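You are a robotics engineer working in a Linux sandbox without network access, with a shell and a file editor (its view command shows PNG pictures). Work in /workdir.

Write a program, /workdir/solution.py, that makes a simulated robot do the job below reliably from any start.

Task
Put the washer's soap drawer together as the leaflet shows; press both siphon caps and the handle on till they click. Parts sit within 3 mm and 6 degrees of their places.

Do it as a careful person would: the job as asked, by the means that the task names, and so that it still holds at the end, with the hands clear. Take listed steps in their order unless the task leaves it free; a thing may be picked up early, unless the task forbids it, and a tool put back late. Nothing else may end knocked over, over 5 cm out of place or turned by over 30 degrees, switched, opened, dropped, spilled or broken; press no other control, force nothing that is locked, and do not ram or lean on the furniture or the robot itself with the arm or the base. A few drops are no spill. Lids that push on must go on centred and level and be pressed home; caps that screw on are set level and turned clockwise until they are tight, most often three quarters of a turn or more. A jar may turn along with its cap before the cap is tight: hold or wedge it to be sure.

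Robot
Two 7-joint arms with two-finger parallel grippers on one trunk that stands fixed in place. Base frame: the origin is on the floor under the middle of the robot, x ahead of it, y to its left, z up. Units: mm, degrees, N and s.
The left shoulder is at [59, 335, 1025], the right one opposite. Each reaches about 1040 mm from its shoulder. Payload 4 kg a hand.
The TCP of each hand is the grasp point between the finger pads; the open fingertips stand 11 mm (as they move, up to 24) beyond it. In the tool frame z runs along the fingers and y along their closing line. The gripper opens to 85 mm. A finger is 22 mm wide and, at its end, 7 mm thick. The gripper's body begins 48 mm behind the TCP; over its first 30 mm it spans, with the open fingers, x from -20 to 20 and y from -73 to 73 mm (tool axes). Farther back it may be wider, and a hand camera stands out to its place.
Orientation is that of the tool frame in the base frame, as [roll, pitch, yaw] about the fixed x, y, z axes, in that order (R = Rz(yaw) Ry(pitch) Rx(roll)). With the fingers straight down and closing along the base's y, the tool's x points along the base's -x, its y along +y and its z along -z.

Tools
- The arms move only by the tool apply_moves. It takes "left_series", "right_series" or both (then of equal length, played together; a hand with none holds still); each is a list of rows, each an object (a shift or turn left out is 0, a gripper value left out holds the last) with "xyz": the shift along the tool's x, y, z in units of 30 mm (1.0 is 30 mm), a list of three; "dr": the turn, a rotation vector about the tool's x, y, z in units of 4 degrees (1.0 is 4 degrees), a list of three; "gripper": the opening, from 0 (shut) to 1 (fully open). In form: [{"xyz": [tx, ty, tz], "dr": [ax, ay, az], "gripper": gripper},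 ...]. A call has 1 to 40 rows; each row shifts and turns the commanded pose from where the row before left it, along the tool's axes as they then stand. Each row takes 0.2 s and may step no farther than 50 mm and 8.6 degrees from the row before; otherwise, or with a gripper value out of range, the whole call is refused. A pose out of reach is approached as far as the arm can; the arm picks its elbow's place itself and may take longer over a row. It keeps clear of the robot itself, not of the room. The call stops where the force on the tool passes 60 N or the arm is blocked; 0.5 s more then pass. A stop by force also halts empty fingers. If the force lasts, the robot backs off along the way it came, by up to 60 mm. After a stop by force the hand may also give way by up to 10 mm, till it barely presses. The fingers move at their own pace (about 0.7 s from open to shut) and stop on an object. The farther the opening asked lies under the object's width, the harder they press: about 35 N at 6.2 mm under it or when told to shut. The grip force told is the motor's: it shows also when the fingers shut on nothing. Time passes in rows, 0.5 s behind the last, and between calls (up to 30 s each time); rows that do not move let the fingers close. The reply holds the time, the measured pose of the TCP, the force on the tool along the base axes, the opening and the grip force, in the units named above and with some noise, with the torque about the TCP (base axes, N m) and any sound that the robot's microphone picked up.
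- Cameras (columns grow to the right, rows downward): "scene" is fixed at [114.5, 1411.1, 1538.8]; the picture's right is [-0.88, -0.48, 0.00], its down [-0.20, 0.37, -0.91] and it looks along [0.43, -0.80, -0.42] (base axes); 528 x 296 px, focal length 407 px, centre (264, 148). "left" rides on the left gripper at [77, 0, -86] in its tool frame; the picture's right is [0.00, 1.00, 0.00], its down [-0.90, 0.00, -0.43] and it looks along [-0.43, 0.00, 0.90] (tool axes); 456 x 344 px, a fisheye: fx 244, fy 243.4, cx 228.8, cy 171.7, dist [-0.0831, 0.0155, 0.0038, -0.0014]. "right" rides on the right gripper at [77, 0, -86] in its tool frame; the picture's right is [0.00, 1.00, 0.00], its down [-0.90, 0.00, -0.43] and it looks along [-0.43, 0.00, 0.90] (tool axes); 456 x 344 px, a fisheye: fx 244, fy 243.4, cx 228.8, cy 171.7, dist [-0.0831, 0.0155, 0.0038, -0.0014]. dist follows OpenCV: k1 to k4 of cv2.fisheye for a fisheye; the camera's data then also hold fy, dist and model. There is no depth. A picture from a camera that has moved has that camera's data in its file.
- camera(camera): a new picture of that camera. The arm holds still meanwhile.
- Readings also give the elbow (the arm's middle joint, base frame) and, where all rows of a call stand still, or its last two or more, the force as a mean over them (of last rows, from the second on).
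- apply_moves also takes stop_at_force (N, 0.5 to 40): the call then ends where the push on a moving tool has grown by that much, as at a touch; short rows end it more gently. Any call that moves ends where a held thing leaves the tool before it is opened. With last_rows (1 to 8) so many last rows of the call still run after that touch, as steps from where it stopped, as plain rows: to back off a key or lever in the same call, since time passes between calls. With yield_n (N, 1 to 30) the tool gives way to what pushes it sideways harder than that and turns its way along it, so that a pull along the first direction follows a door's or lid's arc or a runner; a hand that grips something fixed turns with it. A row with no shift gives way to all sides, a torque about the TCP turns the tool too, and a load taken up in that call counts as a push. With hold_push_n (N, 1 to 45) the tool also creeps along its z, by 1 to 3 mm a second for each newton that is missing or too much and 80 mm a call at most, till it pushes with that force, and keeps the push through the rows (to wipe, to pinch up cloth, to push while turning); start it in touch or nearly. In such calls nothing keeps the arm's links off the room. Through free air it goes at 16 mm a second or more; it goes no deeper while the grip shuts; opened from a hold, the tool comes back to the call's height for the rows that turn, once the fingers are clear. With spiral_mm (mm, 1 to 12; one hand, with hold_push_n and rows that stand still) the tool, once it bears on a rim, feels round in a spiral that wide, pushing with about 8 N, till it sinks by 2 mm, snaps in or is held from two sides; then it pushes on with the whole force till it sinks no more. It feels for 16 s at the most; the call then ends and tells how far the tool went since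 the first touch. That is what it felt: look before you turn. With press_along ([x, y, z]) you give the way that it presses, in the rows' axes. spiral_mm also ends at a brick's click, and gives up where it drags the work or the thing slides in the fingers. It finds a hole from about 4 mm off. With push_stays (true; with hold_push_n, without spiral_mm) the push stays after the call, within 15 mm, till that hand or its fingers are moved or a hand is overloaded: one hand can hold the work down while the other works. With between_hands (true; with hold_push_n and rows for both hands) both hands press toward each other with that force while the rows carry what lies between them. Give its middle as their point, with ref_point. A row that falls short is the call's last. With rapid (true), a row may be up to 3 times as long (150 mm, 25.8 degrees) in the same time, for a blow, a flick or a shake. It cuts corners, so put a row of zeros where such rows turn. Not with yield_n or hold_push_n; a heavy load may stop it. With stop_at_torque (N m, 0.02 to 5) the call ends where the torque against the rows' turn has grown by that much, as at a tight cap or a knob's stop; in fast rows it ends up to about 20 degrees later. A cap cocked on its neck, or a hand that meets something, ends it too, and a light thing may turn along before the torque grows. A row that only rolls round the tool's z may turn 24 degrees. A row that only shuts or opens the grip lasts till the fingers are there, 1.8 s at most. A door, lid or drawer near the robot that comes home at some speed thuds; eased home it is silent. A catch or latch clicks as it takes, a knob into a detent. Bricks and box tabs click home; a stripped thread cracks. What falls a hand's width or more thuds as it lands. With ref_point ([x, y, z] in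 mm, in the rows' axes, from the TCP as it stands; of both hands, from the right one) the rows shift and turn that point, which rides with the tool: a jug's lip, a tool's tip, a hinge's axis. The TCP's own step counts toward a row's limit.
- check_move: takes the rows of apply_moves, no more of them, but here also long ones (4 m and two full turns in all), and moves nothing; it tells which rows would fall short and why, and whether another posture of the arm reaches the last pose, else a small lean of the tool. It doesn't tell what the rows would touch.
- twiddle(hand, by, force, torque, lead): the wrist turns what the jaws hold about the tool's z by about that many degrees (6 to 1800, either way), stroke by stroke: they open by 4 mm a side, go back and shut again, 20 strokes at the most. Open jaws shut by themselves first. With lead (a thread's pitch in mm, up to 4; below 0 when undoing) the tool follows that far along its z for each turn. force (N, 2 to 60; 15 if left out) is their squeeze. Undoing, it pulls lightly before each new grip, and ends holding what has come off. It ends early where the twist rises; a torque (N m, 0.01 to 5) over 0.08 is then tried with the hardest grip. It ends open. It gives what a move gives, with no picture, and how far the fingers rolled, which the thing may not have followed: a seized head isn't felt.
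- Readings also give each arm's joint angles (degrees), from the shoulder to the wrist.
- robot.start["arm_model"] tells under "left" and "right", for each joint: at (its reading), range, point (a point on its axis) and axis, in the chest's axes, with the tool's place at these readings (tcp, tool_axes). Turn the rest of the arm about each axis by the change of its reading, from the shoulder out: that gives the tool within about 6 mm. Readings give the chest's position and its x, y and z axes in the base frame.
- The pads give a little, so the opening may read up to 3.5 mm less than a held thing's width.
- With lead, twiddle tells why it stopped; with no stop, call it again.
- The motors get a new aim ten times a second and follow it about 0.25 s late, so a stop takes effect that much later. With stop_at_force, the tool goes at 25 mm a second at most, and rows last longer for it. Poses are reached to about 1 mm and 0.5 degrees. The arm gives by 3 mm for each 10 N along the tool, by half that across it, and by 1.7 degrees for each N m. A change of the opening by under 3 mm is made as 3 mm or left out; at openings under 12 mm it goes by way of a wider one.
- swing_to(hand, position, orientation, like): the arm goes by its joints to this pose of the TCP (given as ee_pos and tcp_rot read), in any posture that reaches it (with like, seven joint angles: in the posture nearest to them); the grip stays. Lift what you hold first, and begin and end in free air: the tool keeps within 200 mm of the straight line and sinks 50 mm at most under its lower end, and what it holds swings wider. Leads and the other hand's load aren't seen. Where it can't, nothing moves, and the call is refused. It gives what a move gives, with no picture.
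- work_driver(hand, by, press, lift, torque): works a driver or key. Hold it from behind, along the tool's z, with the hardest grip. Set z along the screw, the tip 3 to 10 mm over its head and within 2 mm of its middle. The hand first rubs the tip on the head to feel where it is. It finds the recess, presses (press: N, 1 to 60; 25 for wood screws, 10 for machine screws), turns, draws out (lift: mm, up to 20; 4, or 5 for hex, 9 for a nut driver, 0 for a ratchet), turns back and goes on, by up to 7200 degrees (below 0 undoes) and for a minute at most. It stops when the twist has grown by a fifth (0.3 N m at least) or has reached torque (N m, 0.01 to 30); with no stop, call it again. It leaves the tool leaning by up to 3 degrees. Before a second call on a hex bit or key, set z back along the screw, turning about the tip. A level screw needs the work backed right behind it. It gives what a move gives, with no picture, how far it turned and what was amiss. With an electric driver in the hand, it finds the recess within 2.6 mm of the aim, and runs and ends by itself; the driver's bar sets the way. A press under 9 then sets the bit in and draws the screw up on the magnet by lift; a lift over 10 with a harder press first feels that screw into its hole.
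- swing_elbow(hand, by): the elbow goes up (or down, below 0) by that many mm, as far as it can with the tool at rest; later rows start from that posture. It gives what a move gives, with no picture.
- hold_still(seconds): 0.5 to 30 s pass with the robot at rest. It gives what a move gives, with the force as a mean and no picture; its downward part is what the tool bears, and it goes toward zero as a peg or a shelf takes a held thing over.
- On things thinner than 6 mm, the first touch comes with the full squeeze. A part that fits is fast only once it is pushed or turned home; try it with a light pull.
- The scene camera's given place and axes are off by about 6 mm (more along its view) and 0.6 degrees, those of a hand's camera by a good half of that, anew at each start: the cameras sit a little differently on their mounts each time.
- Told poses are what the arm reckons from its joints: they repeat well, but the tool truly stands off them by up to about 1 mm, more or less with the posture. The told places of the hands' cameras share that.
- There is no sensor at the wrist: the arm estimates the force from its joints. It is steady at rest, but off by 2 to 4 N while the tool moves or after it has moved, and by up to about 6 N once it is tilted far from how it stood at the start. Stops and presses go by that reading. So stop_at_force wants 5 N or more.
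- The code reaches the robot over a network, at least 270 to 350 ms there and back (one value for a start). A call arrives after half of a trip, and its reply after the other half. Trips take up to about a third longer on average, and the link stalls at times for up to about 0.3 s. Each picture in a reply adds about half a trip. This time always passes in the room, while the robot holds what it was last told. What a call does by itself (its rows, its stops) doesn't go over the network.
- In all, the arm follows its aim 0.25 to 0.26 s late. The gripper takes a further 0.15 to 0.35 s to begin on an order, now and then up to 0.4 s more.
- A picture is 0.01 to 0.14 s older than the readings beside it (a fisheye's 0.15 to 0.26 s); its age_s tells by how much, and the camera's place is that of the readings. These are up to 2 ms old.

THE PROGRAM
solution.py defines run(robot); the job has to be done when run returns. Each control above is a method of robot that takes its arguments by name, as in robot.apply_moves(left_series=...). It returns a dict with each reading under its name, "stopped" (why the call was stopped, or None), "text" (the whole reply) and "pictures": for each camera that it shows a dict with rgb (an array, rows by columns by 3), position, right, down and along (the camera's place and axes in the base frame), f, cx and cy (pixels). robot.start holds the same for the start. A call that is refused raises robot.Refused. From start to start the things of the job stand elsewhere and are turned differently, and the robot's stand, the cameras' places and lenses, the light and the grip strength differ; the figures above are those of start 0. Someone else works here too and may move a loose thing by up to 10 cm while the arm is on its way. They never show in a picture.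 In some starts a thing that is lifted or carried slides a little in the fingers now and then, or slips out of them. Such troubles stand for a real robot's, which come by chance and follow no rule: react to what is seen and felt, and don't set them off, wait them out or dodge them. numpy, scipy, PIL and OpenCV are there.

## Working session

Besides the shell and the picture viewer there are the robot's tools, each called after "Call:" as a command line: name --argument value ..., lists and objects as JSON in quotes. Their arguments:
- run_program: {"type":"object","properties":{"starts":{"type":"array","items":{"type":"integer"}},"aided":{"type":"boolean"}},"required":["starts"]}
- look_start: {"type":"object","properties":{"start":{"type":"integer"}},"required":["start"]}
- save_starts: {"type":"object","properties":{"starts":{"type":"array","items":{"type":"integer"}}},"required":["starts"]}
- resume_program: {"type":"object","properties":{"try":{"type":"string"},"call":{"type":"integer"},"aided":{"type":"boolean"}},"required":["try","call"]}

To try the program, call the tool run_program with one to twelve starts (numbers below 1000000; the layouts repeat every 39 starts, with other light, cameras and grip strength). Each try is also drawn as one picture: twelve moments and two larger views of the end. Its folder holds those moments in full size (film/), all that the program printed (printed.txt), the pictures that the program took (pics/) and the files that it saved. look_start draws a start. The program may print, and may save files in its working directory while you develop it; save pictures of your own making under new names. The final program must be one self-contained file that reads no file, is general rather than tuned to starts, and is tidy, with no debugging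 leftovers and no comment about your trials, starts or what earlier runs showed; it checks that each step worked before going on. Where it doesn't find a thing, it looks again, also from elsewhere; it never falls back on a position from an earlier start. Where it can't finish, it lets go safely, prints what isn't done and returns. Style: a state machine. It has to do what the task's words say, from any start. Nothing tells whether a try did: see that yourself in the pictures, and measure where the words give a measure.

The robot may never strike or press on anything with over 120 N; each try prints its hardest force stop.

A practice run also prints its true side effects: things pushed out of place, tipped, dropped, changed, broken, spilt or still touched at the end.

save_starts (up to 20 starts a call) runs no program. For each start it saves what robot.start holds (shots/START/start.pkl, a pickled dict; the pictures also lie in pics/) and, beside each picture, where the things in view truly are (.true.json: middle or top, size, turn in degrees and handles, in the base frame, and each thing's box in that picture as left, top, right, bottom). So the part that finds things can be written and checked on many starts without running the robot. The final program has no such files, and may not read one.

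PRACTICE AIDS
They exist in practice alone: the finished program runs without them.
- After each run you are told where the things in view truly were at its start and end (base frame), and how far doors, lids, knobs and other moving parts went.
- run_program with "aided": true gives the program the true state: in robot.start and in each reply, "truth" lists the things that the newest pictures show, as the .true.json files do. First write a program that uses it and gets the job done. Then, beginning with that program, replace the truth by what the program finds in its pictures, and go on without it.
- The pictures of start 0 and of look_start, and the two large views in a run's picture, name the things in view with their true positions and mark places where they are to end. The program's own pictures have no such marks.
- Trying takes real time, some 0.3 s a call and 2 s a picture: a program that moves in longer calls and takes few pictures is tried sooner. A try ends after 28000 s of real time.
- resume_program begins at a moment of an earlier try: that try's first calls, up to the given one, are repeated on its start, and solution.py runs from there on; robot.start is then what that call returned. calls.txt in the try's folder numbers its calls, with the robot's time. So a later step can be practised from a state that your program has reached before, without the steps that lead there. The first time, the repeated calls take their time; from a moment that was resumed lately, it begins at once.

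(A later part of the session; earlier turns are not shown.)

Call:
run_program --starts '[1,2,3,6,7,10,12,13,17,22,25,28]'

```text
start 1: the program ran to its end; ended at 65 s after 22 calls; force stops 0; side effects: none; picture: runs/007_start1/film.png
truly, at the start (base frame, mm): long divider middle [528.0, -70.0, 785.0], turned -90.0 degrees; short divider middle [713.0, -260.0, 784.0], turned -90.0 degrees; gel flap middle [713.0, -340.0, 784.0], turned -90.0 degrees; sieve middle [613.0, -260.0, 784.0], turned -90.0 degrees; short divider middle [613.0, -340.0, 784.0], turned -90.0 degrees; softener cover middle [543.0, 149.0, 763.0], turned -144.0 degrees; front panel middle [678.0, 250.0, 790.0], turned 180.0 degrees; siphon cap middle [568.0, 19.0, 761.0], turned -14.0 degrees; siphon cap middle [636.0, -417.0, 751.0], turned 21.0 degrees; drawer handle middle [737.0, 159.0, 758.0], turned 94.0 degrees; soap drawer job board middle [628.0, -50.0, 752.0], turned -90.0 degrees; soap drawer shell middle [683.0, -66.0, 778.0], turned -90.0 degrees
truly, at the end (base frame, mm): long divider middle [528.0, -70.0, 785.0], turned -90.0 degrees; short divider middle [713.0, -260.0, 784.0], turned -90.0 degrees; gel flap middle [713.0, -340.0, 784.0], turned -90.0 degrees; sieve middle [613.0, -260.0, 784.0], turned -90.0 degrees; short divider middle [613.0, -340.0, 784.0], turned -90.0 degrees; softener cover middle [543.0, 149.0, 763.0], turned -144.0 degrees; front panel middle [678.0, 250.0, 790.0], turned 180.0 degrees; siphon cap middle [568.0, 19.0, 761.0], turned -14.0 degrees; siphon cap middle [636.0, -417.0, 751.0], turned 21.0 degrees; drawer handle middle [737.0, 159.0, 758.0], turned 94.0 degrees; soap drawer shell middle [683.0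, -66.0, 778.0], turned -90.0 degrees; soap drawer job board middle [628.0, -50.0, 752.0], turned -90.0 degrees; soap drawer leaflet middle [886.0, -66.0, 873.0], turned -90.0 degrees
left err [0. 0. 0.] bend 85.0 84.8 twist 138.0 141.9 reach 595.0 [ 23.2  23.  -15.5  73.    6.   84.8 141.9] 0.0 0.6
right err [0. 0. 0.] bend 78.0 88.7 twist -165.0 -139.1 reach 518.0 [-47.8  36.  -88.1  90.3  35.8  88.7 139.1] 0.0 0.6
right err [-0.5  0.  -0.2] bend 74.0 78.1 twist -92.0 -74.9 reach 625.0 [-29.2  53.  -53.5  63.1  28.5  78.1  74.9] 4.5 1.6
right err [ 0.  -0.5  0.8] bend 60.0 60.2 twist 67.0 63.3 reach 581.0 [-20.7  40.4 -13.8  76.1  -3.   60.2 -63.3] 10.9 1.8
right err [-0.6 -0.7  0.8] bend 58.0 57.6 twist 57.0 56.0 reach 586.0 [ 18.   39.5 -18.   75.4  20.9  57.6 -56. ] 20.8 1.9
right err [ 0.2 -0.3  0.6] bend 45.0 44.6 twist 69.0 71.3 reach 575.0 [ -1.5  42.9 -22.3  78.   -3.   44.6 -71.3] 24.5 1.9
right err [-0.8  0.1  0.5] bend 61.0 74.0 twist -143.0 -125.0 reach 630.0 [  2.5  59.2 -59.1  62.4  58.2  74.  125. ] 32.4 2.0
left err [ 0.1 -0.   1.2] bend 72.0 72.6 twist 82.0 91.4 reach 624.0 [  4.1  42.4   1.9  65.  -13.9  72.6  91.4] 36.2 2.1
left err [-0.6  0.4  1.5] bend 57.0 66.4 twist -78.0 -46.9 reach 569.0 [ 19.7  41.5  39.3  80.8 -40.   66.4 -46.9] 42.6 2.2
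left err [-0.7  0.5  1.8] bend 72.0 66.2 twist -108.0 -75.8 reach 642.0 [ 68.1  54.8  50.6  61.7 -18.7  66.2 -75.8] 52.8 2.4
left err [-0.4  0.8  2.1] bend 47.0 56.0 twist -85.0 -58.3 reach 617.0 [ 38.8  48.   30.   68.3 -46.   56.  -58.3] 56.3 2.4
left err [-0.6  0.9  2. ] bend 76.0 74.3 twist 138.0 140.3 reach 702.0 [ 34.7  59.9  -5.8  36.5  12.6  74.3 140.3] 64.4 2.5

start 2: the program ran to its end; ended at 67 s after 22 calls; force stops 0; side effects: none; picture: runs/007_start2/film.png
truly, at the start (base frame, mm): long divider middle [528.0, -70.0, 785.0], turned -90.0 degrees; short divider middle [713.0, -260.0, 784.0], turned -90.0 degrees; gel flap middle [713.0, -340.0, 784.0], turned -90.0 degrees; sieve middle [613.0, -260.0, 784.0], turned -90.0 degrees; short divider middle [613.0, -340.0, 784.0], turned -90.0 degrees; softener cover middle [533.0, 176.0, 763.0], turned -90.0 degrees; front panel middle [678.0, 250.0, 790.0], turned 180.0 degrees; siphon cap middle [560.0, -289.0, 761.0], turned -13.0 degrees; siphon cap middle [498.0, -422.0, 751.0], turned -52.0 degrees; drawer handle middle [729.0, 304.0, 753.0], turned -13.0 degrees; soap drawer shell middle [683.0, -66.0, 778.0], turned -90.0 degrees; soap drawer job board middle [628.0, -50.0, 752.0], turned -90.0 degrees; soap drawer leaflet middle [885.0, -50.0, 873.0], turned -90.0 degrees
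truly, at the end (base frame, mm): long divider middle [528.0, -70.0, 785.0], turned -90.0 degrees; short divider middle [713.0, -260.0, 784.0], turned -90.0 degrees; gel flap middle [713.0, -340.0, 784.0], turned -90.0 degrees; sieve middle [613.0, -260.0, 784.0], turned -90.0 degrees; short divider middle [613.0, -340.0, 784.0], turned -90.0 degrees; softener cover middle [533.0, 176.0, 763.0], turned -90.0 degrees; front panel middle [678.0, 250.0, 790.0], turned 180.0 degrees; siphon cap middle [560.0, -289.0, 761.0], turned -13.0 degrees; siphon cap middle [498.0, -422.0, 751.0], turned -52.0 degrees; drawer handle middle [729.0, 304.0, 753.0], turned -13.0 degrees; soap drawer shell middle [683.0, -66.0, 778.0], turned -90.0 degrees; soap drawer job board middle [628.0, -50.0, 752.0], turned -90.0 degrees; soap drawer leaflet middle [885.0, -50.0, 873.0], turned -90.0 degrees
left err [0. 0. 0.] bend 91.0 92.0 twist 144.0 140.1 reach 655.0 [ 15.9  36.8 -29.6  54.7  17.2  92.  140.1] 0.0 0.6
right err [0. 0. 0.] bend 80.0 89.0 twist -163.0 -141.2 reach 536.0 [-42.7  33.3 -82.4  86.2  32.9  89.  141.2] 0.0 0.7
right err [-0.1  0.6  0.3] bend 75.0 78.5 twist -92.0 -77.4 reach 624.0 [-28.2  49.2 -49.   63.3  23.3  78.5  77.4] 5.0 2.0
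right err [-0.2  0.3  0.8] bend 62.0 62.7 twist 67.0 61.2 reach 581.0 [-18.4  37.9  -9.5  76.2  -6.2  62.7 -61.2] 11.5 2.1
right err [-1.1  0.2  0.7] bend 86.0 82.2 twist 96.0 90.6 reach 663.0 [ 40.9  50.3  -0.3  53.1  24.1  82.2 -90.6] 21.6 2.2
right err [-0.7  0.4  1. ] bend 46.0 45.9 twist 70.0 70.2 reach 571.0 [ -1.1  40.2 -21.1  78.9  -5.4  45.9 -70.2] 25.6 2.3
right err [-0.5  1.   0.8] bend 63.0 75.3 twist -143.0 -125.5 reach 630.0 [  2.6  57.1 -59.1  62.3  56.3  75.3 125.5] 33.7 2.4
left err [-0.3 -0.6 -0.6] bend 73.0 73.2 twist 81.0 83.8 reach 622.0 [ -3.4  41.4 -13.8  65.   -2.7  73.2  83.8] 37.7 2.4
left err [-0.9  0.2  0.2] bend 58.0 63.4 twist -78.0 -54.4 reach 567.0 [ 12.1  36.5  24.7  80.9 -29.   63.4 -54.4] 44.2 2.5
left err [-1.1  0.1 -0.3] bend 74.0 66.7 twist -107.0 -84.6 reach 643.0 [ 62.6  49.3  34.1  61.   -2.8  66.7 -84.6] 54.5 2.7
left err [-0.8  0.2  0.8] bend 48.0 52.2 twist -87.0 -67.3 reach 615.0 [ 32.1  44.2  14.7  68.5 -31.3  52.2 -67.3] 58.1 2.7
left err [-1.   0.1  0.1] bend 77.0 77.2 twist 137.0 135.3 reach 701.0 [ 31.2  59.3 -20.7  36.7  26.2  77.2 135.3] 66.4 2.8

start 3: the program crashed; ended at 4 s after 1 calls; force stops 0; side effects: none; picture: runs/007_start3/film.png
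truly, at the start (base frame, mm): long divider middle [528.0, -20.0, 785.0], turned -90.0 degrees; short divider middle [713.0, -210.0, 784.0], turned -90.0 degrees; gel flap middle [713.0, -290.0, 784.0], turned -90.0 degrees; sieve middle [613.0, -210.0, 784.0], turned -90.0 degrees; short divider middle [613.0, -290.0, 784.0], turned -90.0 degrees; softener cover middle [539.0, 190.0, 763.0], turned 68.0 degrees; front panel middle [678.0, 300.0, 790.0], turned 180.0 degrees; siphon cap middle [619.0, -360.0, 751.0], turned 2.0 degrees; siphon cap middle [673.0, -242.0, 761.0], turned -2.0 degrees; drawer handle middle [528.0, 344.0, 757.0], turned -167.0 degrees; soap drawer job board middle [628.0, 0.0, 752.0], turned -90.0 degrees; soap drawer shell middle [683.0, -16.0, 778.0], turned -90.0 degrees
truly, at the end (base frame, mm): long divider middle [528.0, -20.0, 785.0], turned -90.0 degrees; short divider middle [713.0, -210.0, 784.0], turned -90.0 degrees; gel flap middle [713.0, -290.0, 784.0], turned -90.0 degrees; sieve middle [613.0, -210.0, 784.0], turned -90.0 degrees; short divider middle [613.0, -290.0, 784.0], turned -90.0 degrees; softener cover middle [539.0, 190.0, 763.0], turned 68.0 degrees; front panel middle [678.0, 300.0, 790.0], turned 180.0 degrees; siphon cap middle [619.0, -360.0, 751.0], turned 2.0 degrees; siphon cap middle [673.0, -242.0, 761.0], turned -2.0 degrees; drawer handle middle [528.0, 344.0, 757.0], turned -167.0 degrees; soap drawer shell middle [683.0, -16.0, 778.0], turned -90.0 degrees; soap drawer job board middle [628.0, 0.0, 752.0], turned -90.0 degrees
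left err [0. 0. 0.] bend 89.0 88.5 twist 143.0 145.7 reach 586.0 [ 11.5  17.9 -23.6  75.1   7.1  88.5 145.7] 0.0 0.4
right err [0. 0. 0.] bend 78.0 81.9 twist -176.0 153.0 reach 576.0 [  25.7   30.6   53.3   79.2  -24.3   81.9 -153. ] 0.0 0.4
Traceback (most recent call last):
  File "solution.py", line 841, in run
    b.look_at(b.patch(10,s*270,0,120,80),[heading(-90*s,85)],310,[arm])
    ~~~~~~~~~^^^^^^^^^^^^^^^^^^^^^^^^^^^^^^^^^^^^^^^^^^^^^^^^^^^^^^^^^^
  File "solution.py", line 815, in look_at
    self.travel(arm, tool)
    ~~~~~~~~~~~^^^^^^^^^^^
  File "solution.py", line 777, in travel
    arm.move(poses)
    ~~~~~~~~^^^^^^^
  File "solution.py", line 690, in move
    raise Trouble(f"the {self.name} hand did not get to its place ({stopped or 'out of reach'})")
<run_path>.Trouble: the right hand did not get to its place (out of reach)

start 6: the program ran to its end; ended at 71 s after 23 calls; force stops 0; side effects: none; picture: runs/007_start6/film.png
truly, at the start (base frame, mm): long divider middle [428.0, 80.0, 785.0], turned -90.0 degrees; short divider middle [613.0, -110.0, 784.0], turned -90.0 degrees; gel flap middle [613.0, -190.0, 784.0], turned -90.0 degrees; sieve middle [513.0, -110.0, 784.0], turned -90.0 degrees; short divider middle [513.0, -190.0, 784.0], turned -90.0 degrees; softener cover middle [458.0, 280.0, 763.0], turned 90.0 degrees; front panel middle [578.0, 400.0, 790.0], turned 180.0 degrees; siphon cap middle [529.0, -260.0, 751.0], turned 160.0 degrees; siphon cap middle [419.0, -226.0, 761.0], turned 10.0 degrees; drawer handle middle [605.0, 343.0, 758.0], turned 5.0 degrees; soap drawer shell middle [583.0, 84.0, 778.0], turned -90.0 degrees; soap drawer job board middle [528.0, 100.0, 752.0], turned -90.0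 degrees; soap drawer leaflet middle [785.0, 100.0, 873.0], turned -90.0 degrees
truly, at the end (base frame, mm): long divider middle [428.0, 80.0, 785.0], turned -90.0 degrees; short divider middle [613.0, -110.0, 784.0], turned -90.0 degrees; gel flap middle [613.0, -190.0, 784.0], turned -90.0 degrees; sieve middle [513.0, -110.0, 784.0], turned -90.0 degrees; short divider middle [513.0, -190.0, 784.0], turned -90.0 degrees; softener cover middle [458.0, 280.0, 763.0], turned 90.0 degrees; front panel middle [578.0, 400.0, 790.0], turned 180.0 degrees; siphon cap middle [529.0, -260.0, 751.0], turned 160.0 degrees; siphon cap middle [419.0, -226.0, 761.0], turned 10.0 degrees; drawer handle middle [605.0, 343.0, 758.0], turned 5.0 degrees; soap drawer shell middle [583.0, 84.0, 778.0], turned -90.0 degrees; soap drawer job board middle [528.0, 100.0, 752.0], turned -90.0 degrees; soap drawer leaflet middle [785.0, 100.0, 873.0], turned -90.0 degrees
left err [0. 0. 0.] bend 74.0 74.3 twist 157.0 158.5 reach 539.0 [ -6.   21.8 -26.7  86.4   9.9  74.3 158.5] 0.0 0.6
right err [0. 0. 0.] bend 78.0 81.8 twist -156.0 -143.0 reach 554.0 [-21.8  30.4 -58.8  82.1  26.   81.8 143. ] 0.0 0.6
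right err [-0.2 -0.3  0.3] bend 60.0 60.6 twist -75.0 -68.5 reach 535.0 [-12.5  33.8 -35.5  87.2   8.3  60.6  68.5] 4.6 1.7
right err [-0.2 -0.3  0.4] bend 47.0 49.2 twist 86.0 66.5 reach 477.0 [  8.8  25.    7.3 100.9 -17.7  49.2 -66.5] 11.1 1.8
right err [-0.8 -0.   0.3] bend 75.0 67.7 twist 119.0 105.4 reach 621.0 [  64.6   44.8   13.8   67.    15.5   67.7 -105.4] 22.1 1.9
right err [0.1 0.1 1.5] bend 36.0 36.6 twist 94.0 81.2 reach 536.0 [ 26.4  34.9  -6.   88.2 -13.6  36.6 -81.2] 25.8 2.0
right err [ 0.1 -0.   0.2] bend 65.0 73.3 twist -125.0 -112.4 reach 634.0 [ 23.6  54.6 -47.4  61.5  49.2  73.3 112.4] 34.1 2.1
left err [-0.4 -0.3 -1.8] bend 65.0 66.1 twist 98.0 104.5 reach 540.0 [-20.8  30.8 -10.5  86.2  -7.   66.1 104.5] 38.1 2.2
left err [-0.5 -0.2 -1.2] bend 54.0 60.8 twist -59.0 -31.0 reach 503.0 [ -2.7  30.3  28.7  95.5 -30.4  60.8 -31. ] 44.6 2.3
left err [-0.7 -0.2 -0.9] bend 50.0 46.7 twist -63.0 -37.9 reach 486.0 [ 42.4  24.3  19.3  99.7  -3.8  46.7 -37.9] 55.6 2.4
left err [-0.5 -0.6 -0.9] bend 35.0 41.9 twist -70.0 -43.5 reach 480.0 [ 21.6  28.5  13.6 100.7 -38.3  41.9 -43.5] 59.2 2.4
left err [-0.7 -0.2 -1.3] bend 52.0 53.7 twist 132.0 127.3 reach 542.0 [ 11.4  38.2 -30.5  86.   31.9  53.7 127.3] 70.5 2.5

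start 7: the program crashed; ended at 4 s after 1 calls; force stops 0; side effects: none; picture: runs/007_start7/film.png
truly, at the start (base frame, mm): long divider middle [478.0, -70.0, 785.0], turned -90.0 degrees; short divider middle [663.0, -260.0, 784.0], turned -90.0 degrees; gel flap middle [663.0, -340.0, 784.0], turned -90.0 degrees; sieve middle [563.0, -260.0, 784.0], turned -90.0 degrees; short divider middle [563.0, -340.0, 784.0], turned -90.0 degrees; softener cover middle [521.0, 134.0, 763.0], turned 103.0 degrees; front panel middle [628.0, 250.0, 790.0], turned 180.0 degrees; siphon cap middle [599.0, -420.0, 751.0], turned -110.0 degrees; siphon cap middle [691.0, -413.0, 751.0], turned -9.0 degrees; drawer handle middle [525.0, -64.0, 758.0], turned -101.0 degrees; soap drawer shell middle [633.0, -66.0, 778.0], turned -90.0 degrees; soap drawer job board middle [578.0, -50.0, 752.0], turned -90.0 degrees; soap drawer leaflet middle [837.0, -71.0, 873.0], turned -92.0 degrees
truly, at the end (base frame, mm): long divider middle [478.0, -70.0, 785.0], turned -90.0 degrees; short divider middle [663.0, -260.0, 784.0], turned -90.0 degrees; gel flap middle [663.0, -340.0, 784.0], turned -90.0 degrees; sieve middle [563.0, -260.0, 784.0], turned -90.0 degrees; short divider middle [563.0, -340.0, 784.0], turned -90.0 degrees; softener cover middle [521.0, 134.0, 763.0], turned 103.0 degrees; front panel middle [628.0, 250.0, 790.0], turned 180.0 degrees; siphon cap middle [599.0, -420.0, 751.0], turned -110.0 degrees; siphon cap middle [691.0, -413.0, 751.0], turned -9.0 degrees; drawer handle middle [525.0, -64.0, 758.0], turned -101.0 degrees; soap drawer shell middle [633.0, -66.0, 778.0], turned -90.0 degrees; soap drawer job board middle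 [578.0, -50.0, 752.0], turned -90.0 degrees; soap drawer leaflet middle [837.0, -71.0, 873.0], turned -92.0 degrees
left err [0. 0. 0.] bend 78.0 79.5 twist 147.0 141.7 reach 595.0 [  3.8  33.6 -35.7  72.7  19.2  79.5 141.7] 0.0 0.6
right err [0. 0. 0.] bend 78.0 82.2 twist -178.0 151.2 reach 574.0 [  24.3   30.6   53.7   79.6  -24.4   82.2 -151.2] 0.0 0.6
Traceback (most recent call last):
  File "solution.py", line 841, in run
    b.look_at(b.patch(10,s*270,0,120,80),[heading(-90*s,85)],310,[arm])
    ~~~~~~~~~^^^^^^^^^^^^^^^^^^^^^^^^^^^^^^^^^^^^^^^^^^^^^^^^^^^^^^^^^^
  File "solution.py", line 815, in look_at
    self.travel(arm, tool)
    ~~~~~~~~~~~^^^^^^^^^^^
  File "solution.py", line 777, in travel
    arm.move(poses)
    ~~~~~~~~^^^^^^^
  File "solution.py", line 690, in move
    raise Trouble(f"the {self.name} hand did not get to its place ({stopped or 'out of reach'})")
<run_path>.Trouble: the right hand did not get to its place (out of reach)

start 10: the program ran to its end; ended at 73 s after 23 calls; force stops 0; side effects: none; picture: runs/007_start10/film.png
truly, at the start (base frame, mm): long divider middle [378.0, -70.0, 785.0], turned -90.0 degrees; short divider middle [563.0, -260.0, 784.0], turned -90.0 degrees; gel flap middle [563.0, -340.0, 784.0], turned -90.0 degrees; sieve middle [463.0, -260.0, 784.0], turned -90.0 degrees; short divider middle [463.0, -340.0, 784.0], turned -90.0 degrees; softener cover middle [381.0, 116.0, 763.0], turned -151.0 degrees; front panel middle [528.0, 250.0, 790.0], turned 180.0 degrees; siphon cap middle [339.0, -119.0, 761.0], turned 176.0 degrees; siphon cap middle [356.0, -414.0, 751.0], turned 108.0 degrees; drawer handle middle [373.0, 208.0, 758.0], turned 19.0 degrees; soap drawer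 leaflet middle [735.0, -50.0, 873.0], turned -90.0 degrees; soap drawer shell middle [533.0, -66.0, 778.0], turned -90.0 degrees; soap drawer job board middle [478.0, -50.0, 752.0], turned -90.0 degrees
truly, at the end (base frame, mm): long divider middle [378.0, -70.0, 785.0], turned -90.0 degrees; short divider middle [563.0, -260.0, 784.0], turned -90.0 degrees; gel flap middle [563.0, -340.0, 784.0], turned -90.0 degrees; sieve middle [463.0, -260.0, 784.0], turned -90.0 degrees; short divider middle [463.0, -340.0, 784.0], turned -90.0 degrees; softener cover middle [381.0, 116.0, 763.0], turned -151.0 degrees; front panel middle [528.0, 250.0, 790.0], turned 180.0 degrees; siphon cap middle [339.0, -119.0, 761.0], turned 176.0 degrees; siphon cap middle [356.0, -414.0, 751.0], turned 108.0 degrees; drawer handle middle [373.0, 208.0, 758.0], turned 19.0 degrees; soap drawer shell middle [533.0, -66.0, 778.0], turned -90.0 degrees; soap drawer job board middle [478.0, -50.0, 752.0], turned -90.0 degrees; soap drawer leaflet middle [735.0, -50.0, 873.0], turned -90.0 degrees
left err [0. 0. 0.] bend 99.0 98.7 twist 143.0 144.9 reach 682.0 [ 24.9  37.1 -14.4  44.9   8.7  98.7 144.9] 0.0 0.4
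right err [0. 0. 0.] bend 86.0 87.6 twist 172.0 146.6 reach 557.0 [  24.8   16.5   58.7   83.7  -14.1   87.6 -146.6] 0.0 0.4
right err [-0.2  0.4 -0.5] bend 60.0 48.8 twist 117.0 92.9 reach 430.0 [ 49.   20.3  30.  111.4  18.4  48.8 -92.9] 5.4 1.5
right err [ 0.2  0.2 -0.4] bend 67.0 71.7 twist 98.0 73.2 reach 529.0 [  3.   33.3  27.8  89.8 -23.5  71.7 -73.2] 9.1 1.6
right err [ 0.2  0.5 -0.5] bend 77.0 69.2 twist 114.0 94.6 reach 566.0 [ 64.2  38.2  22.5  81.9  10.2  69.2 -94.6] 19.9 1.7
right err [ 0.6  0.4 -0.1] bend 73.0 80.4 twist 131.0 113.0 reach 602.0 [  21.4   44.2   21.6   72.   -36.7   80.4 -113. ] 24.1 1.7
right err [ 0.5  0.4 -0.3] bend 49.0 53.5 twist -127.0 -118.0 reach 509.0 [  8.9  36.2 -38.7  93.2  37.5  53.5 118. ] 37.0 1.8
left err [-0.3 -0.6  0. ] bend 57.0 58.4 twist 80.0 92.9 reach 487.0 [  3.7  22.7  -0.7  98.7 -13.9  58.4  92.9] 40.5 1.9
left err [ 0.1 -0.3  0.5] bend 37.0 48.8 twist 72.0 87.2 reach 363.0 [-22.2  23.1   6.8 123.  -55.9  48.8  87.2] 44.9 2.0
left err [-0.8 -0.5  0.3] bend 90.0 89.6 twist 105.0 106.9 reach 667.0 [ 21.   52.8 -12.   51.  -10.8  89.6 106.9] 56.8 2.1
left err [-0.8 -0.7  0.9] bend 31.0 41.0 twist -99.0 -56.5 reach 493.0 [ 53.9  31.7  32.1  98.7 -46.1  41.  -56.5] 64.6 2.2
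left err [-0.7 -0.  -0.2] bend 60.0 58.8 twist 119.0 122.3 reach 595.0 [ 38.6  41.9 -13.1  73.5  20.8  58.8 122.3] 72.7 2.3

start 12: the program ran to its end; ended at 82 s after 23 calls; force stops 0; side effects: none; picture: runs/007_start12/film.png
truly, at the start (base frame, mm): long divider middle [378.0, 30.0, 785.0], turned -90.0 degrees; short divider middle [563.0, -160.0, 784.0], turned -90.0 degrees; gel flap middle [563.0, -240.0, 784.0], turned -90.0 degrees; sieve middle [463.0, -160.0, 784.0], turned -90.0 degrees; short divider middle [463.0, -240.0, 784.0], turned -90.0 degrees; softener cover middle [371.0, 378.0, 761.0], turned -178.0 degrees; front panel middle [528.0, 350.0, 790.0], turned 180.0 degrees; siphon cap middle [430.0, 165.0, 761.0], turned -85.0 degrees; siphon cap middle [427.0, -200.0, 761.0], turned -119.0 degrees; drawer handle middle [492.0, 271.0, 758.0], turned -139.0 degrees; soap drawer shell middle [533.0, 34.0, 778.0], turned -90.0 degrees; soap drawer job board middle [478.0, 50.0, 752.0], turned -90.0 degrees; soap drawer leaflet middle [735.0, 50.0, 873.0], turned -90.0 degrees
truly, at the end (base frame, mm): long divider middle [378.0, 30.0, 785.0], turned -90.0 degrees; short divider middle [563.0, -160.0, 784.0], turned -90.0 degrees; gel flap middle [563.0, -240.0, 784.0], turned -90.0 degrees; sieve middle [463.0, -160.0, 784.0], turned -90.0 degrees; short divider middle [463.0, -240.0, 784.0], turned -90.0 degrees; softener cover middle [371.0, 378.0, 761.0], turned -178.0 degrees; front panel middle [528.0, 350.0, 790.0], turned 180.0 degrees; siphon cap middle [430.0, 165.0, 761.0], turned -85.0 degrees; siphon cap middle [427.0, -200.0, 761.0], turned -119.0 degrees; drawer handle middle [492.0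, 271.0, 758.0], turned -139.0 degrees; soap drawer shell middle [533.0, 34.0, 778.0], turned -90.0 degrees; soap drawer job board middle [478.0, 50.0, 752.0], turned -90.0 degrees; soap drawer leaflet middle [735.0, 50.0, 873.0], turned -90.0 degrees
left err [0. 0. 0.] bend 79.0 80.9 twist 151.0 144.1 reach 580.0 [ -5.6  30.4 -42.1  76.1  20.1  80.9 144.1] 0.0 0.5
right err [0. 0. 0.] bend 86.0 87.9 twist -148.0 -141.5 reach 553.0 [-20.6  18.9 -60.   82.3  16.3  87.9 141.5] 0.0 0.5
right err [0.3 0.1 0.1] bend 57.0 57.6 twist -79.0 -76.2 reach 488.0 [-19.6  27.1 -34.8  97.4   4.1  57.6  76.2] 6.6 2.0
right err [-0.   0.5 -0.1] bend 37.0 35.5 twist -72.0 -68.4 reach 363.0 [-53.2  27.8 -34.2 121.9 -36.9  35.5  68.4] 10.9 2.0
right err [-0.2  0.  -0.5] bend 90.0 89.4 twist -105.0 -95.0 reach 667.0 [ 11.6  57.5 -40.2  50.3  10.8  89.4  95. ] 23.3 2.1
right err [0.2 0.3 0.2] bend 72.0 78.1 twist 141.0 126.5 reach 628.0 [  26.8   47.1   14.4   64.6  -34.5   78.1 -126.5] 32.3 2.2
right err [-0.1  0.3  0.7] bend 57.0 62.6 twist -121.0 -110.4 reach 570.0 [ 21.2  44.  -40.   79.2  41.2  62.6 110.4] 41.8 2.4
left err [-0.2 -0.3  0.7] bend 60.0 60.5 twist 93.0 95.6 reach 490.0 [-26.1  25.4 -23.7  97.   -2.4  60.5  95.6] 45.9 2.4
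left err [-0.1  0.1  0.8] bend 49.0 52.4 twist -63.0 -40.6 reach 448.0 [ -7.2  21.8  14.5 106.7 -22.1  52.4 -40.6] 52.4 2.6
left err [-0.2 -0.4  0.9] bend 51.0 46.7 twist -74.0 -58.4 reach 473.0 [ 39.4  22.    2.2 102.    9.2  46.7 -58.4] 63.2 2.7
left err [-0.3  0.2  1.6] bend 72.0 78.0 twist -135.0 -119.9 reach 609.0 [  21.4   44.4   14.5   69.9  -33.3   78.  -119.9] 68.8 2.8
left err [-0.1 -0.1  1.7] bend 52.0 58.6 twist 124.0 111.7 reach 531.0 [ 11.2  40.2 -44.1  88.5  42.7  58.6 111.7] 81.6 2.9

start 13: the program ran to its end; ended at 68 s after 22 calls; force stops 0; side effects: none; picture: runs/007_start13/film.png
truly, at the start (base frame, mm): long divider middle [428.0, -20.0, 785.0], turned -90.0 degrees; short divider middle [613.0, -210.0, 784.0], turned -90.0 degrees; gel flap middle [613.0, -290.0, 784.0], turned -90.0 degrees; sieve middle [513.0, -210.0, 784.0], turned -90.0 degrees; short divider middle [513.0, -290.0, 784.0], turned -90.0 degrees; softener cover middle [453.0, 210.0, 763.0], turned -179.0 degrees; front panel middle [578.0, 300.0, 790.0], turned 180.0 degrees; siphon cap middle [398.0, -332.0, 761.0], turned -41.0 degrees; siphon cap middle [485.0, -85.0, 761.0], turned -33.0 degrees; drawer handle middle [588.0, 210.0, 770.0], turned 0.0 degrees; soap drawer shell middle [583.0, -16.0, 778.0], turned -90.0 degrees; soap drawer job board middle [528.0, 0.0, 752.0], turned -90.0 degrees; soap drawer leaflet middle [785.0, 0.0, 873.0], turned -90.0 degrees
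truly, at the end (base frame, mm): long divider middle [428.0, -20.0, 785.0], turned -90.0 degrees; short divider middle [613.0, -210.0, 784.0], turned -90.0 degrees; gel flap middle [613.0, -290.0, 784.0], turned -90.0 degrees; sieve middle [513.0, -210.0, 784.0], turned -90.0 degrees; short divider middle [513.0, -290.0, 784.0], turned -90.0 degrees; softener cover middle [453.0, 210.0, 763.0], turned -179.0 degrees; front panel middle [578.0, 300.0, 790.0], turned 180.0 degrees; siphon cap middle [398.0, -332.0, 761.0], turned -41.0 degrees; siphon cap middle [485.0, -85.0, 761.0], turned -33.0 degrees; drawer handle middle [588.0, 210.0, 770.0], turned 0.0 degrees; soap drawer shell middle [583.0, -16.0, 778.0], turned -90.0 degrees; soap drawer job board middle [528.0, 0.0, 752.0], turned -90.0 degrees; soap drawer leaflet middle [785.0, 0.0, 873.0], turned -90.0 degrees; thread guide middle [579.0, 0.0, 479.0], turned -90.0 degrees
left err [0. 0. 0.] bend 81.0 80.5 twist 144.0 146.6 reach 548.0 [  5.6  16.9 -27.5  84.4   7.8  80.5 146.6] 0.0 0.6
right err [0. 0. 0.] bend 72.0 78.1 twist -157.0 -141.1 reach 530.0 [-27.1  32.2 -63.4  87.8  29.1  78.1 141.1] 0.0 0.6
right err [-0.8  0.   0.1] bend 64.0 64.6 twist -86.0 -77.5 reach 534.0 [-26.5  33.6 -40.2  87.2  10.1  64.6  77.5] 4.7 2.0
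right err [-0.5  0.4  0.9] bend 51.0 53.0 twist 73.0 56.9 reach 484.0 [ -6.9  24.5   2.7  99.1 -15.4  53.  -56.9] 11.1 2.0
right err [-0.6 -0.   1. ] bend 58.0 55.2 twist 71.0 62.8 reach 543.0 [ 34.8  30.3  -7.1  86.4  13.9  55.2 -62.8] 21.5 2.1
right err [-0.6 -0.4  0.4] bend 36.0 36.8 twist 81.0 69.9 reach 500.0 [ 12.8  29.8 -10.6  95.9 -15.8  36.8 -69.9] 25.1 2.2
right err [-0.8 -0.2  0.7] bend 57.0 68.3 twist -130.0 -112.9 reach 578.0 [  9.   48.5 -53.2  76.8  50.3  68.3 112.9] 34.5 2.3
left err [-0.2 -0.5 -0.2] bend 64.0 64.2 twist 87.0 93.6 reach 533.0 [-10.3  28.4 -11.4  88.1  -7.4  64.2  93.6] 38.3 2.3
left err [-0.3 -0.2  0.3] bend 51.0 57.3 twist -71.0 -43.8 reach 485.0 [  9.1  26.1  27.4  99.5 -28.2  57.3 -43.8] 44.8 2.5
left err [-0.5 -0.3 -0.1] bend 56.0 52.9 twist -71.0 -48.8 reach 537.0 [ 50.6  29.6  18.4  88.5  -2.4  52.9 -48.8] 55.5 2.6
left err [-0.2 -0.1  0.9] bend 36.0 41.5 twist -85.0 -59.0 reach 512.0 [ 32.6  30.8  13.7  93.9 -33.5  41.5 -59. ] 59.1 2.6
left err [-0.2 -0.5  0.9] bend 60.0 62.8 twist 128.0 122.0 reach 598.0 [ 22.6  44.1 -30.6  72.2  33.2  62.8 122. ] 67.5 2.7

start 17: the program ran to its end; ended at 68 s after 22 calls; force stops 0; side effects: none; picture: runs/007_start17/film.png
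truly, at the start (base frame, mm): long divider middle [478.0, -70.0, 785.0], turned -90.0 degrees; short divider middle [663.0, -260.0, 784.0], turned -90.0 degrees; gel flap middle [663.0, -340.0, 784.0], turned -90.0 degrees; sieve middle [563.0, -260.0, 784.0], turned -90.0 degrees; short divider middle [563.0, -340.0, 784.0], turned -90.0 degrees; softener cover middle [469.0, 159.0, 763.0], turned -99.0 degrees; front panel middle [628.0, 250.0, 790.0], turned 180.0 degrees; siphon cap middle [582.0, -406.0, 756.0], turned -135.0 degrees; siphon cap middle [532.0, -170.0, 761.0], turned 90.0 degrees; drawer handle middle [598.0, 155.0, 767.0], turned 64.0 degrees; soap drawer shell middle [633.0, -66.0, 778.0], turned -90.0 degrees; soap drawer job board middle [578.0, -50.0, 752.0], turned -90.0 degrees
truly, at the end (base frame, mm): long divider middle [478.0, -70.0, 785.0], turned -90.0 degrees; short divider middle [663.0, -260.0, 784.0], turned -90.0 degrees; gel flap middle [663.0, -340.0, 784.0], turned -90.0 degrees; sieve middle [563.0, -260.0, 784.0], turned -90.0 degrees; short divider middle [563.0, -340.0, 784.0], turned -90.0 degrees; softener cover middle [469.0, 159.0, 763.0], turned -99.0 degrees; front panel middle [628.0, 250.0, 790.0], turned 180.0 degrees; siphon cap middle [582.0, -406.0, 756.0], turned -135.0 degrees; siphon cap middle [532.0, -170.0, 761.0], turned 90.0 degrees; drawer handle middle [598.0, 155.0, 767.0], turned 64.0 degrees; soap drawer shell middle [633.0, -66.0, 778.0], turned -90.0 degrees; soap drawer job board middle [578.0, -50.0, 752.0], turned -90.0 degrees; soap drawer leaflet middle [838.0, -41.0, 873.0], turned -88.0 degrees
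left err [0. 0. 0.] bend 91.0 90.3 twist 139.0 141.4 reach 609.0 [ 18.6  22.3 -21.7  69.    8.1  90.3 141.4] 0.0 0.7
right err [0. 0. 0.] bend 73.0 80.7 twist -160.0 -140.7 reach 520.0 [-35.9  33.  -72.5  89.9  31.8  80.7 140.7] 0.0 0.7
right err [ 0.4 -0.1  0.3] bend 68.0 70.1 twist -92.0 -79.7 reach 576.0 [-31.4  42.2 -44.6  76.7  17.2  70.1  79.7] 6.2 1.9
right err [0.4 0.1 0.9] bend 56.0 57.0 twist 66.0 54.4 reach 533.0 [-15.7  32.2  -2.   88.  -12.5  57.  -54.4] 12.6 2.0
right err [-0.4  0.8  1.1] bend 56.0 53.7 twist 62.0 55.4 reach 547.0 [ 25.1  32.1  -9.4  85.4  14.3  53.7 -55.4] 22.9 2.1
right err [-0.   0.6  0.8] bend 40.0 40.3 twist 70.0 64.3 reach 526.0 [  2.6  34.7 -14.8  89.9 -13.6  40.3 -64.3] 26.4 2.1
right err [-0.2  0.1  1.1] bend 57.0 68.5 twist -138.0 -120.2 reach 587.0 [  1.6  51.5 -55.1  74.4  52.3  68.5 120.2] 35.2 2.2
left err [ 0.2 -0.   0.1] bend 66.0 66.6 twist 81.0 89.0 reach 575.0 [ 0.7 34.7 -5.  78.3 -9.7 66.6 89. ] 39.1 2.3
left err [-0.2  0.1  0.5] bend 52.0 59.8 twist -79.0 -47.2 reach 519.0 [ 20.   32.9  35.   92.5 -34.8  59.8 -47.2] 45.4 2.4
left err [-0.7  0.2  0.3] bend 71.0 62.6 twist -114.0 -83.1 reach 610.0 [ 72.4  47.8  43.8  71.   -9.2  62.6 -83.1] 55.6 2.5
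left err [-0.3  0.7  1.7] bend 41.0 47.9 twist -89.0 -60.9 reach 571.0 [ 39.5  40.   22.4  80.3 -39.2  47.9 -60.9] 59.1 2.5
left err [-0.1  0.2  0.4] bend 69.0 68.7 twist 131.0 130.4 reach 663.0 [ 32.4  52.5 -17.9  52.6  23.9  68.7 130.4] 67.2 2.6

start 22: the program ran to its end; ended at 71 s after 22 calls; force stops 0; side effects: none; picture: runs/007_start22/film.png
truly, at the start (base frame, mm): long divider middle [378.0, -70.0, 785.0], turned -90.0 degrees; short divider middle [563.0, -260.0, 784.0], turned -90.0 degrees; gel flap middle [563.0, -340.0, 784.0], turned -90.0 degrees; sieve middle [463.0, -260.0, 784.0], turned -90.0 degrees; short divider middle [463.0, -340.0, 784.0], turned -90.0 degrees; softener cover middle [378.0, 100.0, 763.0], turned 8.0 degrees; front panel middle [528.0, 250.0, 790.0], turned 180.0 degrees; siphon cap middle [553.0, -389.0, 761.0], turned -90.0 degrees; siphon cap middle [450.0, -405.0, 756.0], turned -63.0 degrees; drawer handle middle [415.0, -58.0, 758.0], turned -85.0 degrees; soap drawer shell middle [533.0, -66.0, 778.0], turned -90.0 degrees; soap drawer job board middle [478.0, -50.0, 752.0], turned -90.0 degrees; soap drawer leaflet middle [735.0, -50.0, 873.0], turned -90.0 degrees
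truly, at the end (base frame, mm): long divider middle [378.0, -70.0, 785.0], turned -90.0 degrees; short divider middle [563.0, -260.0, 784.0], turned -90.0 degrees; gel flap middle [563.0, -340.0, 784.0], turned -90.0 degrees; sieve middle [463.0, -260.0, 784.0], turned -90.0 degrees; short divider middle [463.0, -340.0, 784.0], turned -90.0 degrees; softener cover middle [378.0, 100.0, 763.0], turned 8.0 degrees; front panel middle [528.0, 250.0, 790.0], turned 180.0 degrees; siphon cap middle [553.0, -389.0, 761.0], turned -90.0 degrees; siphon cap middle [450.0, -405.0, 756.0], turned -63.0 degrees; drawer handle middle [415.0, -58.0, 758.0], turned -85.0 degrees; soap drawer shell middle [533.0, -66.0, 778.0], turned -90.0 degrees; soap drawer job board middle [478.0, -50.0, 752.0], turned -90.0 degrees; soap drawer leaflet middle [735.0, -50.0, 873.0], turned -90.0 degrees
left err [0. 0. 0.] bend 75.0 74.8 twist 135.0 137.4 reach 569.0 [ 22.1  27.  -20.1  79.7   9.3  74.8 137.4] 0.0 0.6
right err [0. 0. 0.] bend 85.0 89.2 twist 172.0 139.9 reach 585.0 [  18.8   27.6   61.5   76.8  -24.1   89.2 -139.9] 0.0 0.6
right err [-0.4 -0.   0.2] bend 63.0 51.3 twist 115.0 88.8 reach 438.0 [ 54.8  18.9  37.3 110.   15.7  51.3 -88.8] 6.1 1.9
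right err [-0.4 -0.2  0.1] bend 70.0 76.0 twist 98.0 71.2 reach 536.0 [  7.6  33.   35.5  88.3 -26.   76.  -71.2] 10.1 2.0
right err [-0.6  0.7 -0.1] bend 80.0 71.3 twist 113.0 91.3 reach 572.0 [ 67.5  37.4  28.1  80.6   7.2  71.3 -91.3] 21.1 2.1
right err [-0.2  0.2  0.1] bend 75.0 84.4 twist 132.0 112.0 reach 607.0 [  23.9   43.6   27.3   70.8  -39.7   84.4 -112. ] 25.3 2.2
right err [-0.6  0.2  0.6] bend 53.0 53.6 twist -128.0 -125.1 reach 517.0 [ 14.1  32.1 -29.7  91.7  28.8  53.6 125.1] 34.9 2.3
left err [ 0.2 -0.4 -0.8] bend 60.0 61.4 twist 79.0 91.1 reach 496.0 [  2.6  21.4  -2.4  96.6 -12.5  61.4  91.1] 38.6 2.4
left err [ 0.2 -0.5 -0.7] bend 40.0 50.6 twist 68.0 82.5 reach 370.0 [-23.7  20.8   4.9 121.5 -52.5  50.6  82.5] 43.1 2.5
left err [ 0.2 -0.5 -0.9] bend 59.0 59.2 twist 65.0 73.4 reach 556.0 [28.6 31.  -7.4 83.4 -6.7 59.2 73.4] 54.6 2.6
left err [ 0.4 -0.3 -0.6] bend 34.0 42.0 twist -99.0 -61.3 reach 501.0 [ 51.9  29.7  29.   97.  -40.8  42.  -61.3] 61.4 2.7
left err [-0.2  0.7 -1.1] bend 63.0 61.9 twist 121.0 121.3 reach 601.0 [ 36.2  41.2 -17.6  71.9  23.2  61.9 121.3] 69.8 2.8

start 25: the program ran to its end; ended at 69 s after 22 calls; force stops 0; side effects: none; picture: runs/007_start25/film.png
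truly, at the start (base frame, mm): long divider middle [428.0, 30.0, 785.0], turned -90.0 degrees; short divider middle [613.0, -160.0, 784.0], turned -90.0 degrees; gel flap middle [613.0, -240.0, 784.0], turned -90.0 degrees; sieve middle [513.0, -160.0, 784.0], turned -90.0 degrees; short divider middle [513.0, -240.0, 784.0], turned -90.0 degrees; softener cover middle [412.0, 244.0, 763.0], turned 94.0 degrees; front panel middle [578.0, 350.0, 790.0], turned 180.0 degrees; siphon cap middle [468.0, 48.0, 761.0], turned 21.0 degrees; siphon cap middle [417.0, -283.0, 760.0], turned -8.0 degrees; drawer handle middle [540.0, 230.0, 761.0], turned 10.0 degrees; soap drawer shell middle [583.0, 34.0, 778.0], turned -90.0 degrees; soap drawer job board middle [528.0, 50.0, 752.0], turned -90.0 degrees; soap drawer leaflet middle [784.0, 64.0, 873.0], turned -91.0 degrees
truly, at the end (base frame, mm): long divider middle [428.0, 30.0, 785.0], turned -90.0 degrees; short divider middle [613.0, -160.0, 784.0], turned -90.0 degrees; gel flap middle [613.0, -240.0, 784.0], turned -90.0 degrees; sieve middle [513.0, -160.0, 784.0], turned -90.0 degrees; short divider middle [513.0, -240.0, 784.0], turned -90.0 degrees; softener cover middle [412.0, 244.0, 763.0], turned 94.0 degrees; front panel middle [578.0, 350.0, 790.0], turned 180.0 degrees; siphon cap middle [468.0, 48.0, 761.0], turned 21.0 degrees; siphon cap middle [417.0, -283.0, 760.0], turned -8.0 degrees; drawer handle middle [540.0, 230.0, 761.0], turned 10.0 degrees; soap drawer shell middle [583.0, 34.0, 778.0], turned -90.0 degrees; soap drawer job board middle [528.0, 50.0, 752.0], turned -90.0 degrees; soap drawer leaflet middle [784.0, 64.0, 873.0], turned -91.0 degrees
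left err [0. 0. 0.] bend 88.0 88.0 twist 141.0 142.2 reach 593.0 [ 13.1  20.7 -25.8  73.2   8.9  88.  142.2] 0.0 0.6
right err [0. 0. 0.] bend 73.0 77.9 twist -157.0 -143.3 reach 533.0 [-25.7  30.5 -60.1  87.1  26.8  77.9 143.3] 0.0 0.6
right err [0.8 0.4 0.1] bend 63.0 63.6 twist -81.0 -74.3 reach 536.0 [-19.7  33.  -36.9  86.9   8.4  63.6  74.3] 4.5 1.8
right err [ 0.2 -0.9  1.7] bend 50.0 52.4 twist 78.0 60.4 reach 482.0 [ -0.3  24.2   5.1  99.7 -16.7  52.4 -60.4] 11.0 1.9
right err [-0.4 -0.5  0.3] bend 61.0 58.2 twist 73.0 64.6 reach 569.0 [ 40.3  33.5  -4.3  80.5  12.7  58.2 -64.6] 22.0 2.0
right err [ 0.2 -0.7  0.9] bend 36.0 37.3 twist 87.0 74.5 reach 515.0 [ 19.6  31.3  -7.5  92.7 -15.4  37.3 -74.5] 25.6 2.1
right err [ 0.4 -0.3  1.2] bend 61.0 70.3 twist -128.0 -112.9 reach 602.0 [ 15.4  50.2 -50.1  70.6  49.   70.3 112.9] 34.0 2.1
left err [-0.4 -0.1  0.1] bend 65.0 65.8 twist 92.0 99.5 reach 536.0 [-13.   28.5  -8.   87.4  -9.2  65.8  99.5] 38.0 2.2
left err [-0.7 -0.1  1.4] bend 53.0 59.7 twist -66.0 -36.9 reach 491.0 [  6.9  27.4  32.   98.3 -30.7  59.7 -36.9] 44.4 2.4
left err [-0.7 -0.1  1. ] bend 55.0 51.0 twist -68.0 -44.2 reach 516.0 [ 48.7  26.9  20.3  93.2  -3.5  51.  -44.2] 55.1 2.5
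left err [ 0.2 -0.1  0.8] bend 36.0 42.9 twist -79.0 -51.2 reach 499.0 [ 30.3  29.4  17.1  96.9 -37.7  42.9 -51.2] 58.6 2.5
left err [-0.  -0.3  1.1] bend 57.0 58.5 twist 130.0 125.7 reach 575.0 [ 19.4  40.3 -27.7  78.3  30.   58.5 125.7] 67.9 2.6

start 28: the program ran to its end; ended at 68 s after 22 calls; force stops 0; side effects: none; picture: runs/007_start28/film.png
truly, at the start (base frame, mm): long divider middle [428.0, -20.0, 785.0], turned -90.0 degrees; short divider middle [613.0, -210.0, 784.0], turned -90.0 degrees; gel flap middle [613.0, -290.0, 784.0], turned -90.0 degrees; sieve middle [513.0, -210.0, 784.0], turned -90.0 degrees; short divider middle [513.0, -290.0, 784.0], turned -90.0 degrees; softener cover middle [433.0, 226.0, 763.0], turned -90.0 degrees; front panel middle [578.0, 300.0, 790.0], turned 180.0 degrees; siphon cap middle [512.0, -374.0, 751.0], turned -47.0 degrees; siphon cap middle [598.0, -331.0, 761.0], turned 20.0 degrees; drawer handle middle [561.0, 230.0, 761.0], turned -174.0 degrees; soap drawer shell middle [583.0, -16.0, 778.0], turned -90.0 degrees; soap drawer job board middle [528.0, 0.0, 752.0], turned -90.0 degrees; soap drawer leaflet middle [792.0, -2.0, 873.0], turned -91.0 degrees
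truly, at the end (base frame, mm): long divider middle [428.0, -20.0, 785.0], turned -90.0 degrees; short divider middle [613.0, -210.0, 784.0], turned -90.0 degrees; gel flap middle [613.0, -290.0, 784.0], turned -90.0 degrees; sieve middle [513.0, -210.0, 784.0], turned -90.0 degrees; short divider middle [513.0, -290.0, 784.0], turned -90.0 degrees; softener cover middle [433.0, 226.0, 763.0], turned -90.0 degrees; front panel middle [578.0, 300.0, 790.0], turned 180.0 degrees; siphon cap middle [512.0, -374.0, 751.0], turned -47.0 degrees; siphon cap middle [598.0, -331.0, 761.0], turned 20.0 degrees; drawer handle middle [561.0, 230.0, 761.0], turned -174.0 degrees; soap drawer shell middle [583.0, -16.0, 778.0], turned -90.0 degrees; soap drawer job board middle [528.0, 0.0, 752.0], turned -90.0 degrees; soap drawer leaflet middle [792.0, -2.0, 873.0], turned -91.0 degrees
left err [0. 0. 0.] bend 78.0 77.9 twist 139.0 138.7 reach 562.0 [ 12.8  23.8 -28.3  81.1  11.2  77.9 138.7] 0.0 0.4
right err [0. 0. 0.] bend 84.0 90.5 twist -162.0 -144.8 reach 557.0 [-38.   29.7 -75.6  81.3  28.8  90.5 144.8] 0.0 0.4
right err [-0.1 -0.2 -0.2] bend 64.0 65.3 twist -87.0 -74.7 reach 533.0 [-31.1  35.7 -46.8  87.1  14.6  65.3  74.7] 5.2 1.8
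right err [-0.7  0.5  1.2] bend 52.0 52.9 twist 71.0 58.4 reach 485.0 [-12.7  25.   -3.8  98.6 -12.3  52.9 -58.4] 11.5 1.9
right err [-0.1  0.4  1.3] bend 57.0 55.3 twist 71.0 65.0 reach 540.0 [ 30.7  30.1 -12.4  87.1  17.1  55.3 -65. ] 21.8 2.0
right err [-0.6  0.5  1. ] bend 36.0 36.2 twist 80.0 73.7 reach 498.0 [  7.5  30.2 -17.2  96.2 -10.2  36.2 -73.7] 25.4 2.1
right err [-0.3  0.2  0.7] bend 57.0 70.3 twist -130.0 -111.3 reach 575.0 [  6.4  50.  -57.8  77.5  53.7  70.3 111.3] 34.6 2.2
left err [-0.4 -0.2 -0.7] bend 64.0 64.4 twist 86.0 92.5 reach 534.0 [ -9.   28.5 -10.8  87.9  -7.6  64.4  92.5] 38.4 2.2
left err [-0.1  0.2  0. ] bend 52.0 57.3 twist -72.0 -44.9 reach 486.0 [ 10.4  26.2  27.7  99.6 -28.3  57.3 -44.9] 44.8 2.3
left err [-0.5  0.   0.4] bend 58.0 54.0 twist -71.0 -49.3 reach 543.0 [ 51.3  30.4  18.7  87.2  -2.8  54.  -49.3] 55.4 2.5
left err [0.2 0.7 0.9] bend 36.0 41.1 twist -87.0 -59.9 reach 514.0 [ 33.7  31.   14.2  93.6 -33.5  41.1 -59.9] 58.9 2.5
left err [ 0.5 -0.1  1. ] bend 61.0 63.7 twist 128.0 122.1 reach 604.0 [ 23.5  44.7 -30.1  70.5  32.7  63.7 122.1] 67.3 2.7
```

```bash
cd /workdir; ls runs; grep -il "Traceback" runs/*/printed.txt
```

```text
003_start4
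004_start4
005_start4
006_start0
007_start1
007_start10
007_start12
007_start13
007_start17
007_start2
007_start22
007_start25
007_start28
007_start3
007_start6
007_start7
runs/007_start3/printed.txt
runs/007_start7/printed.txt
```

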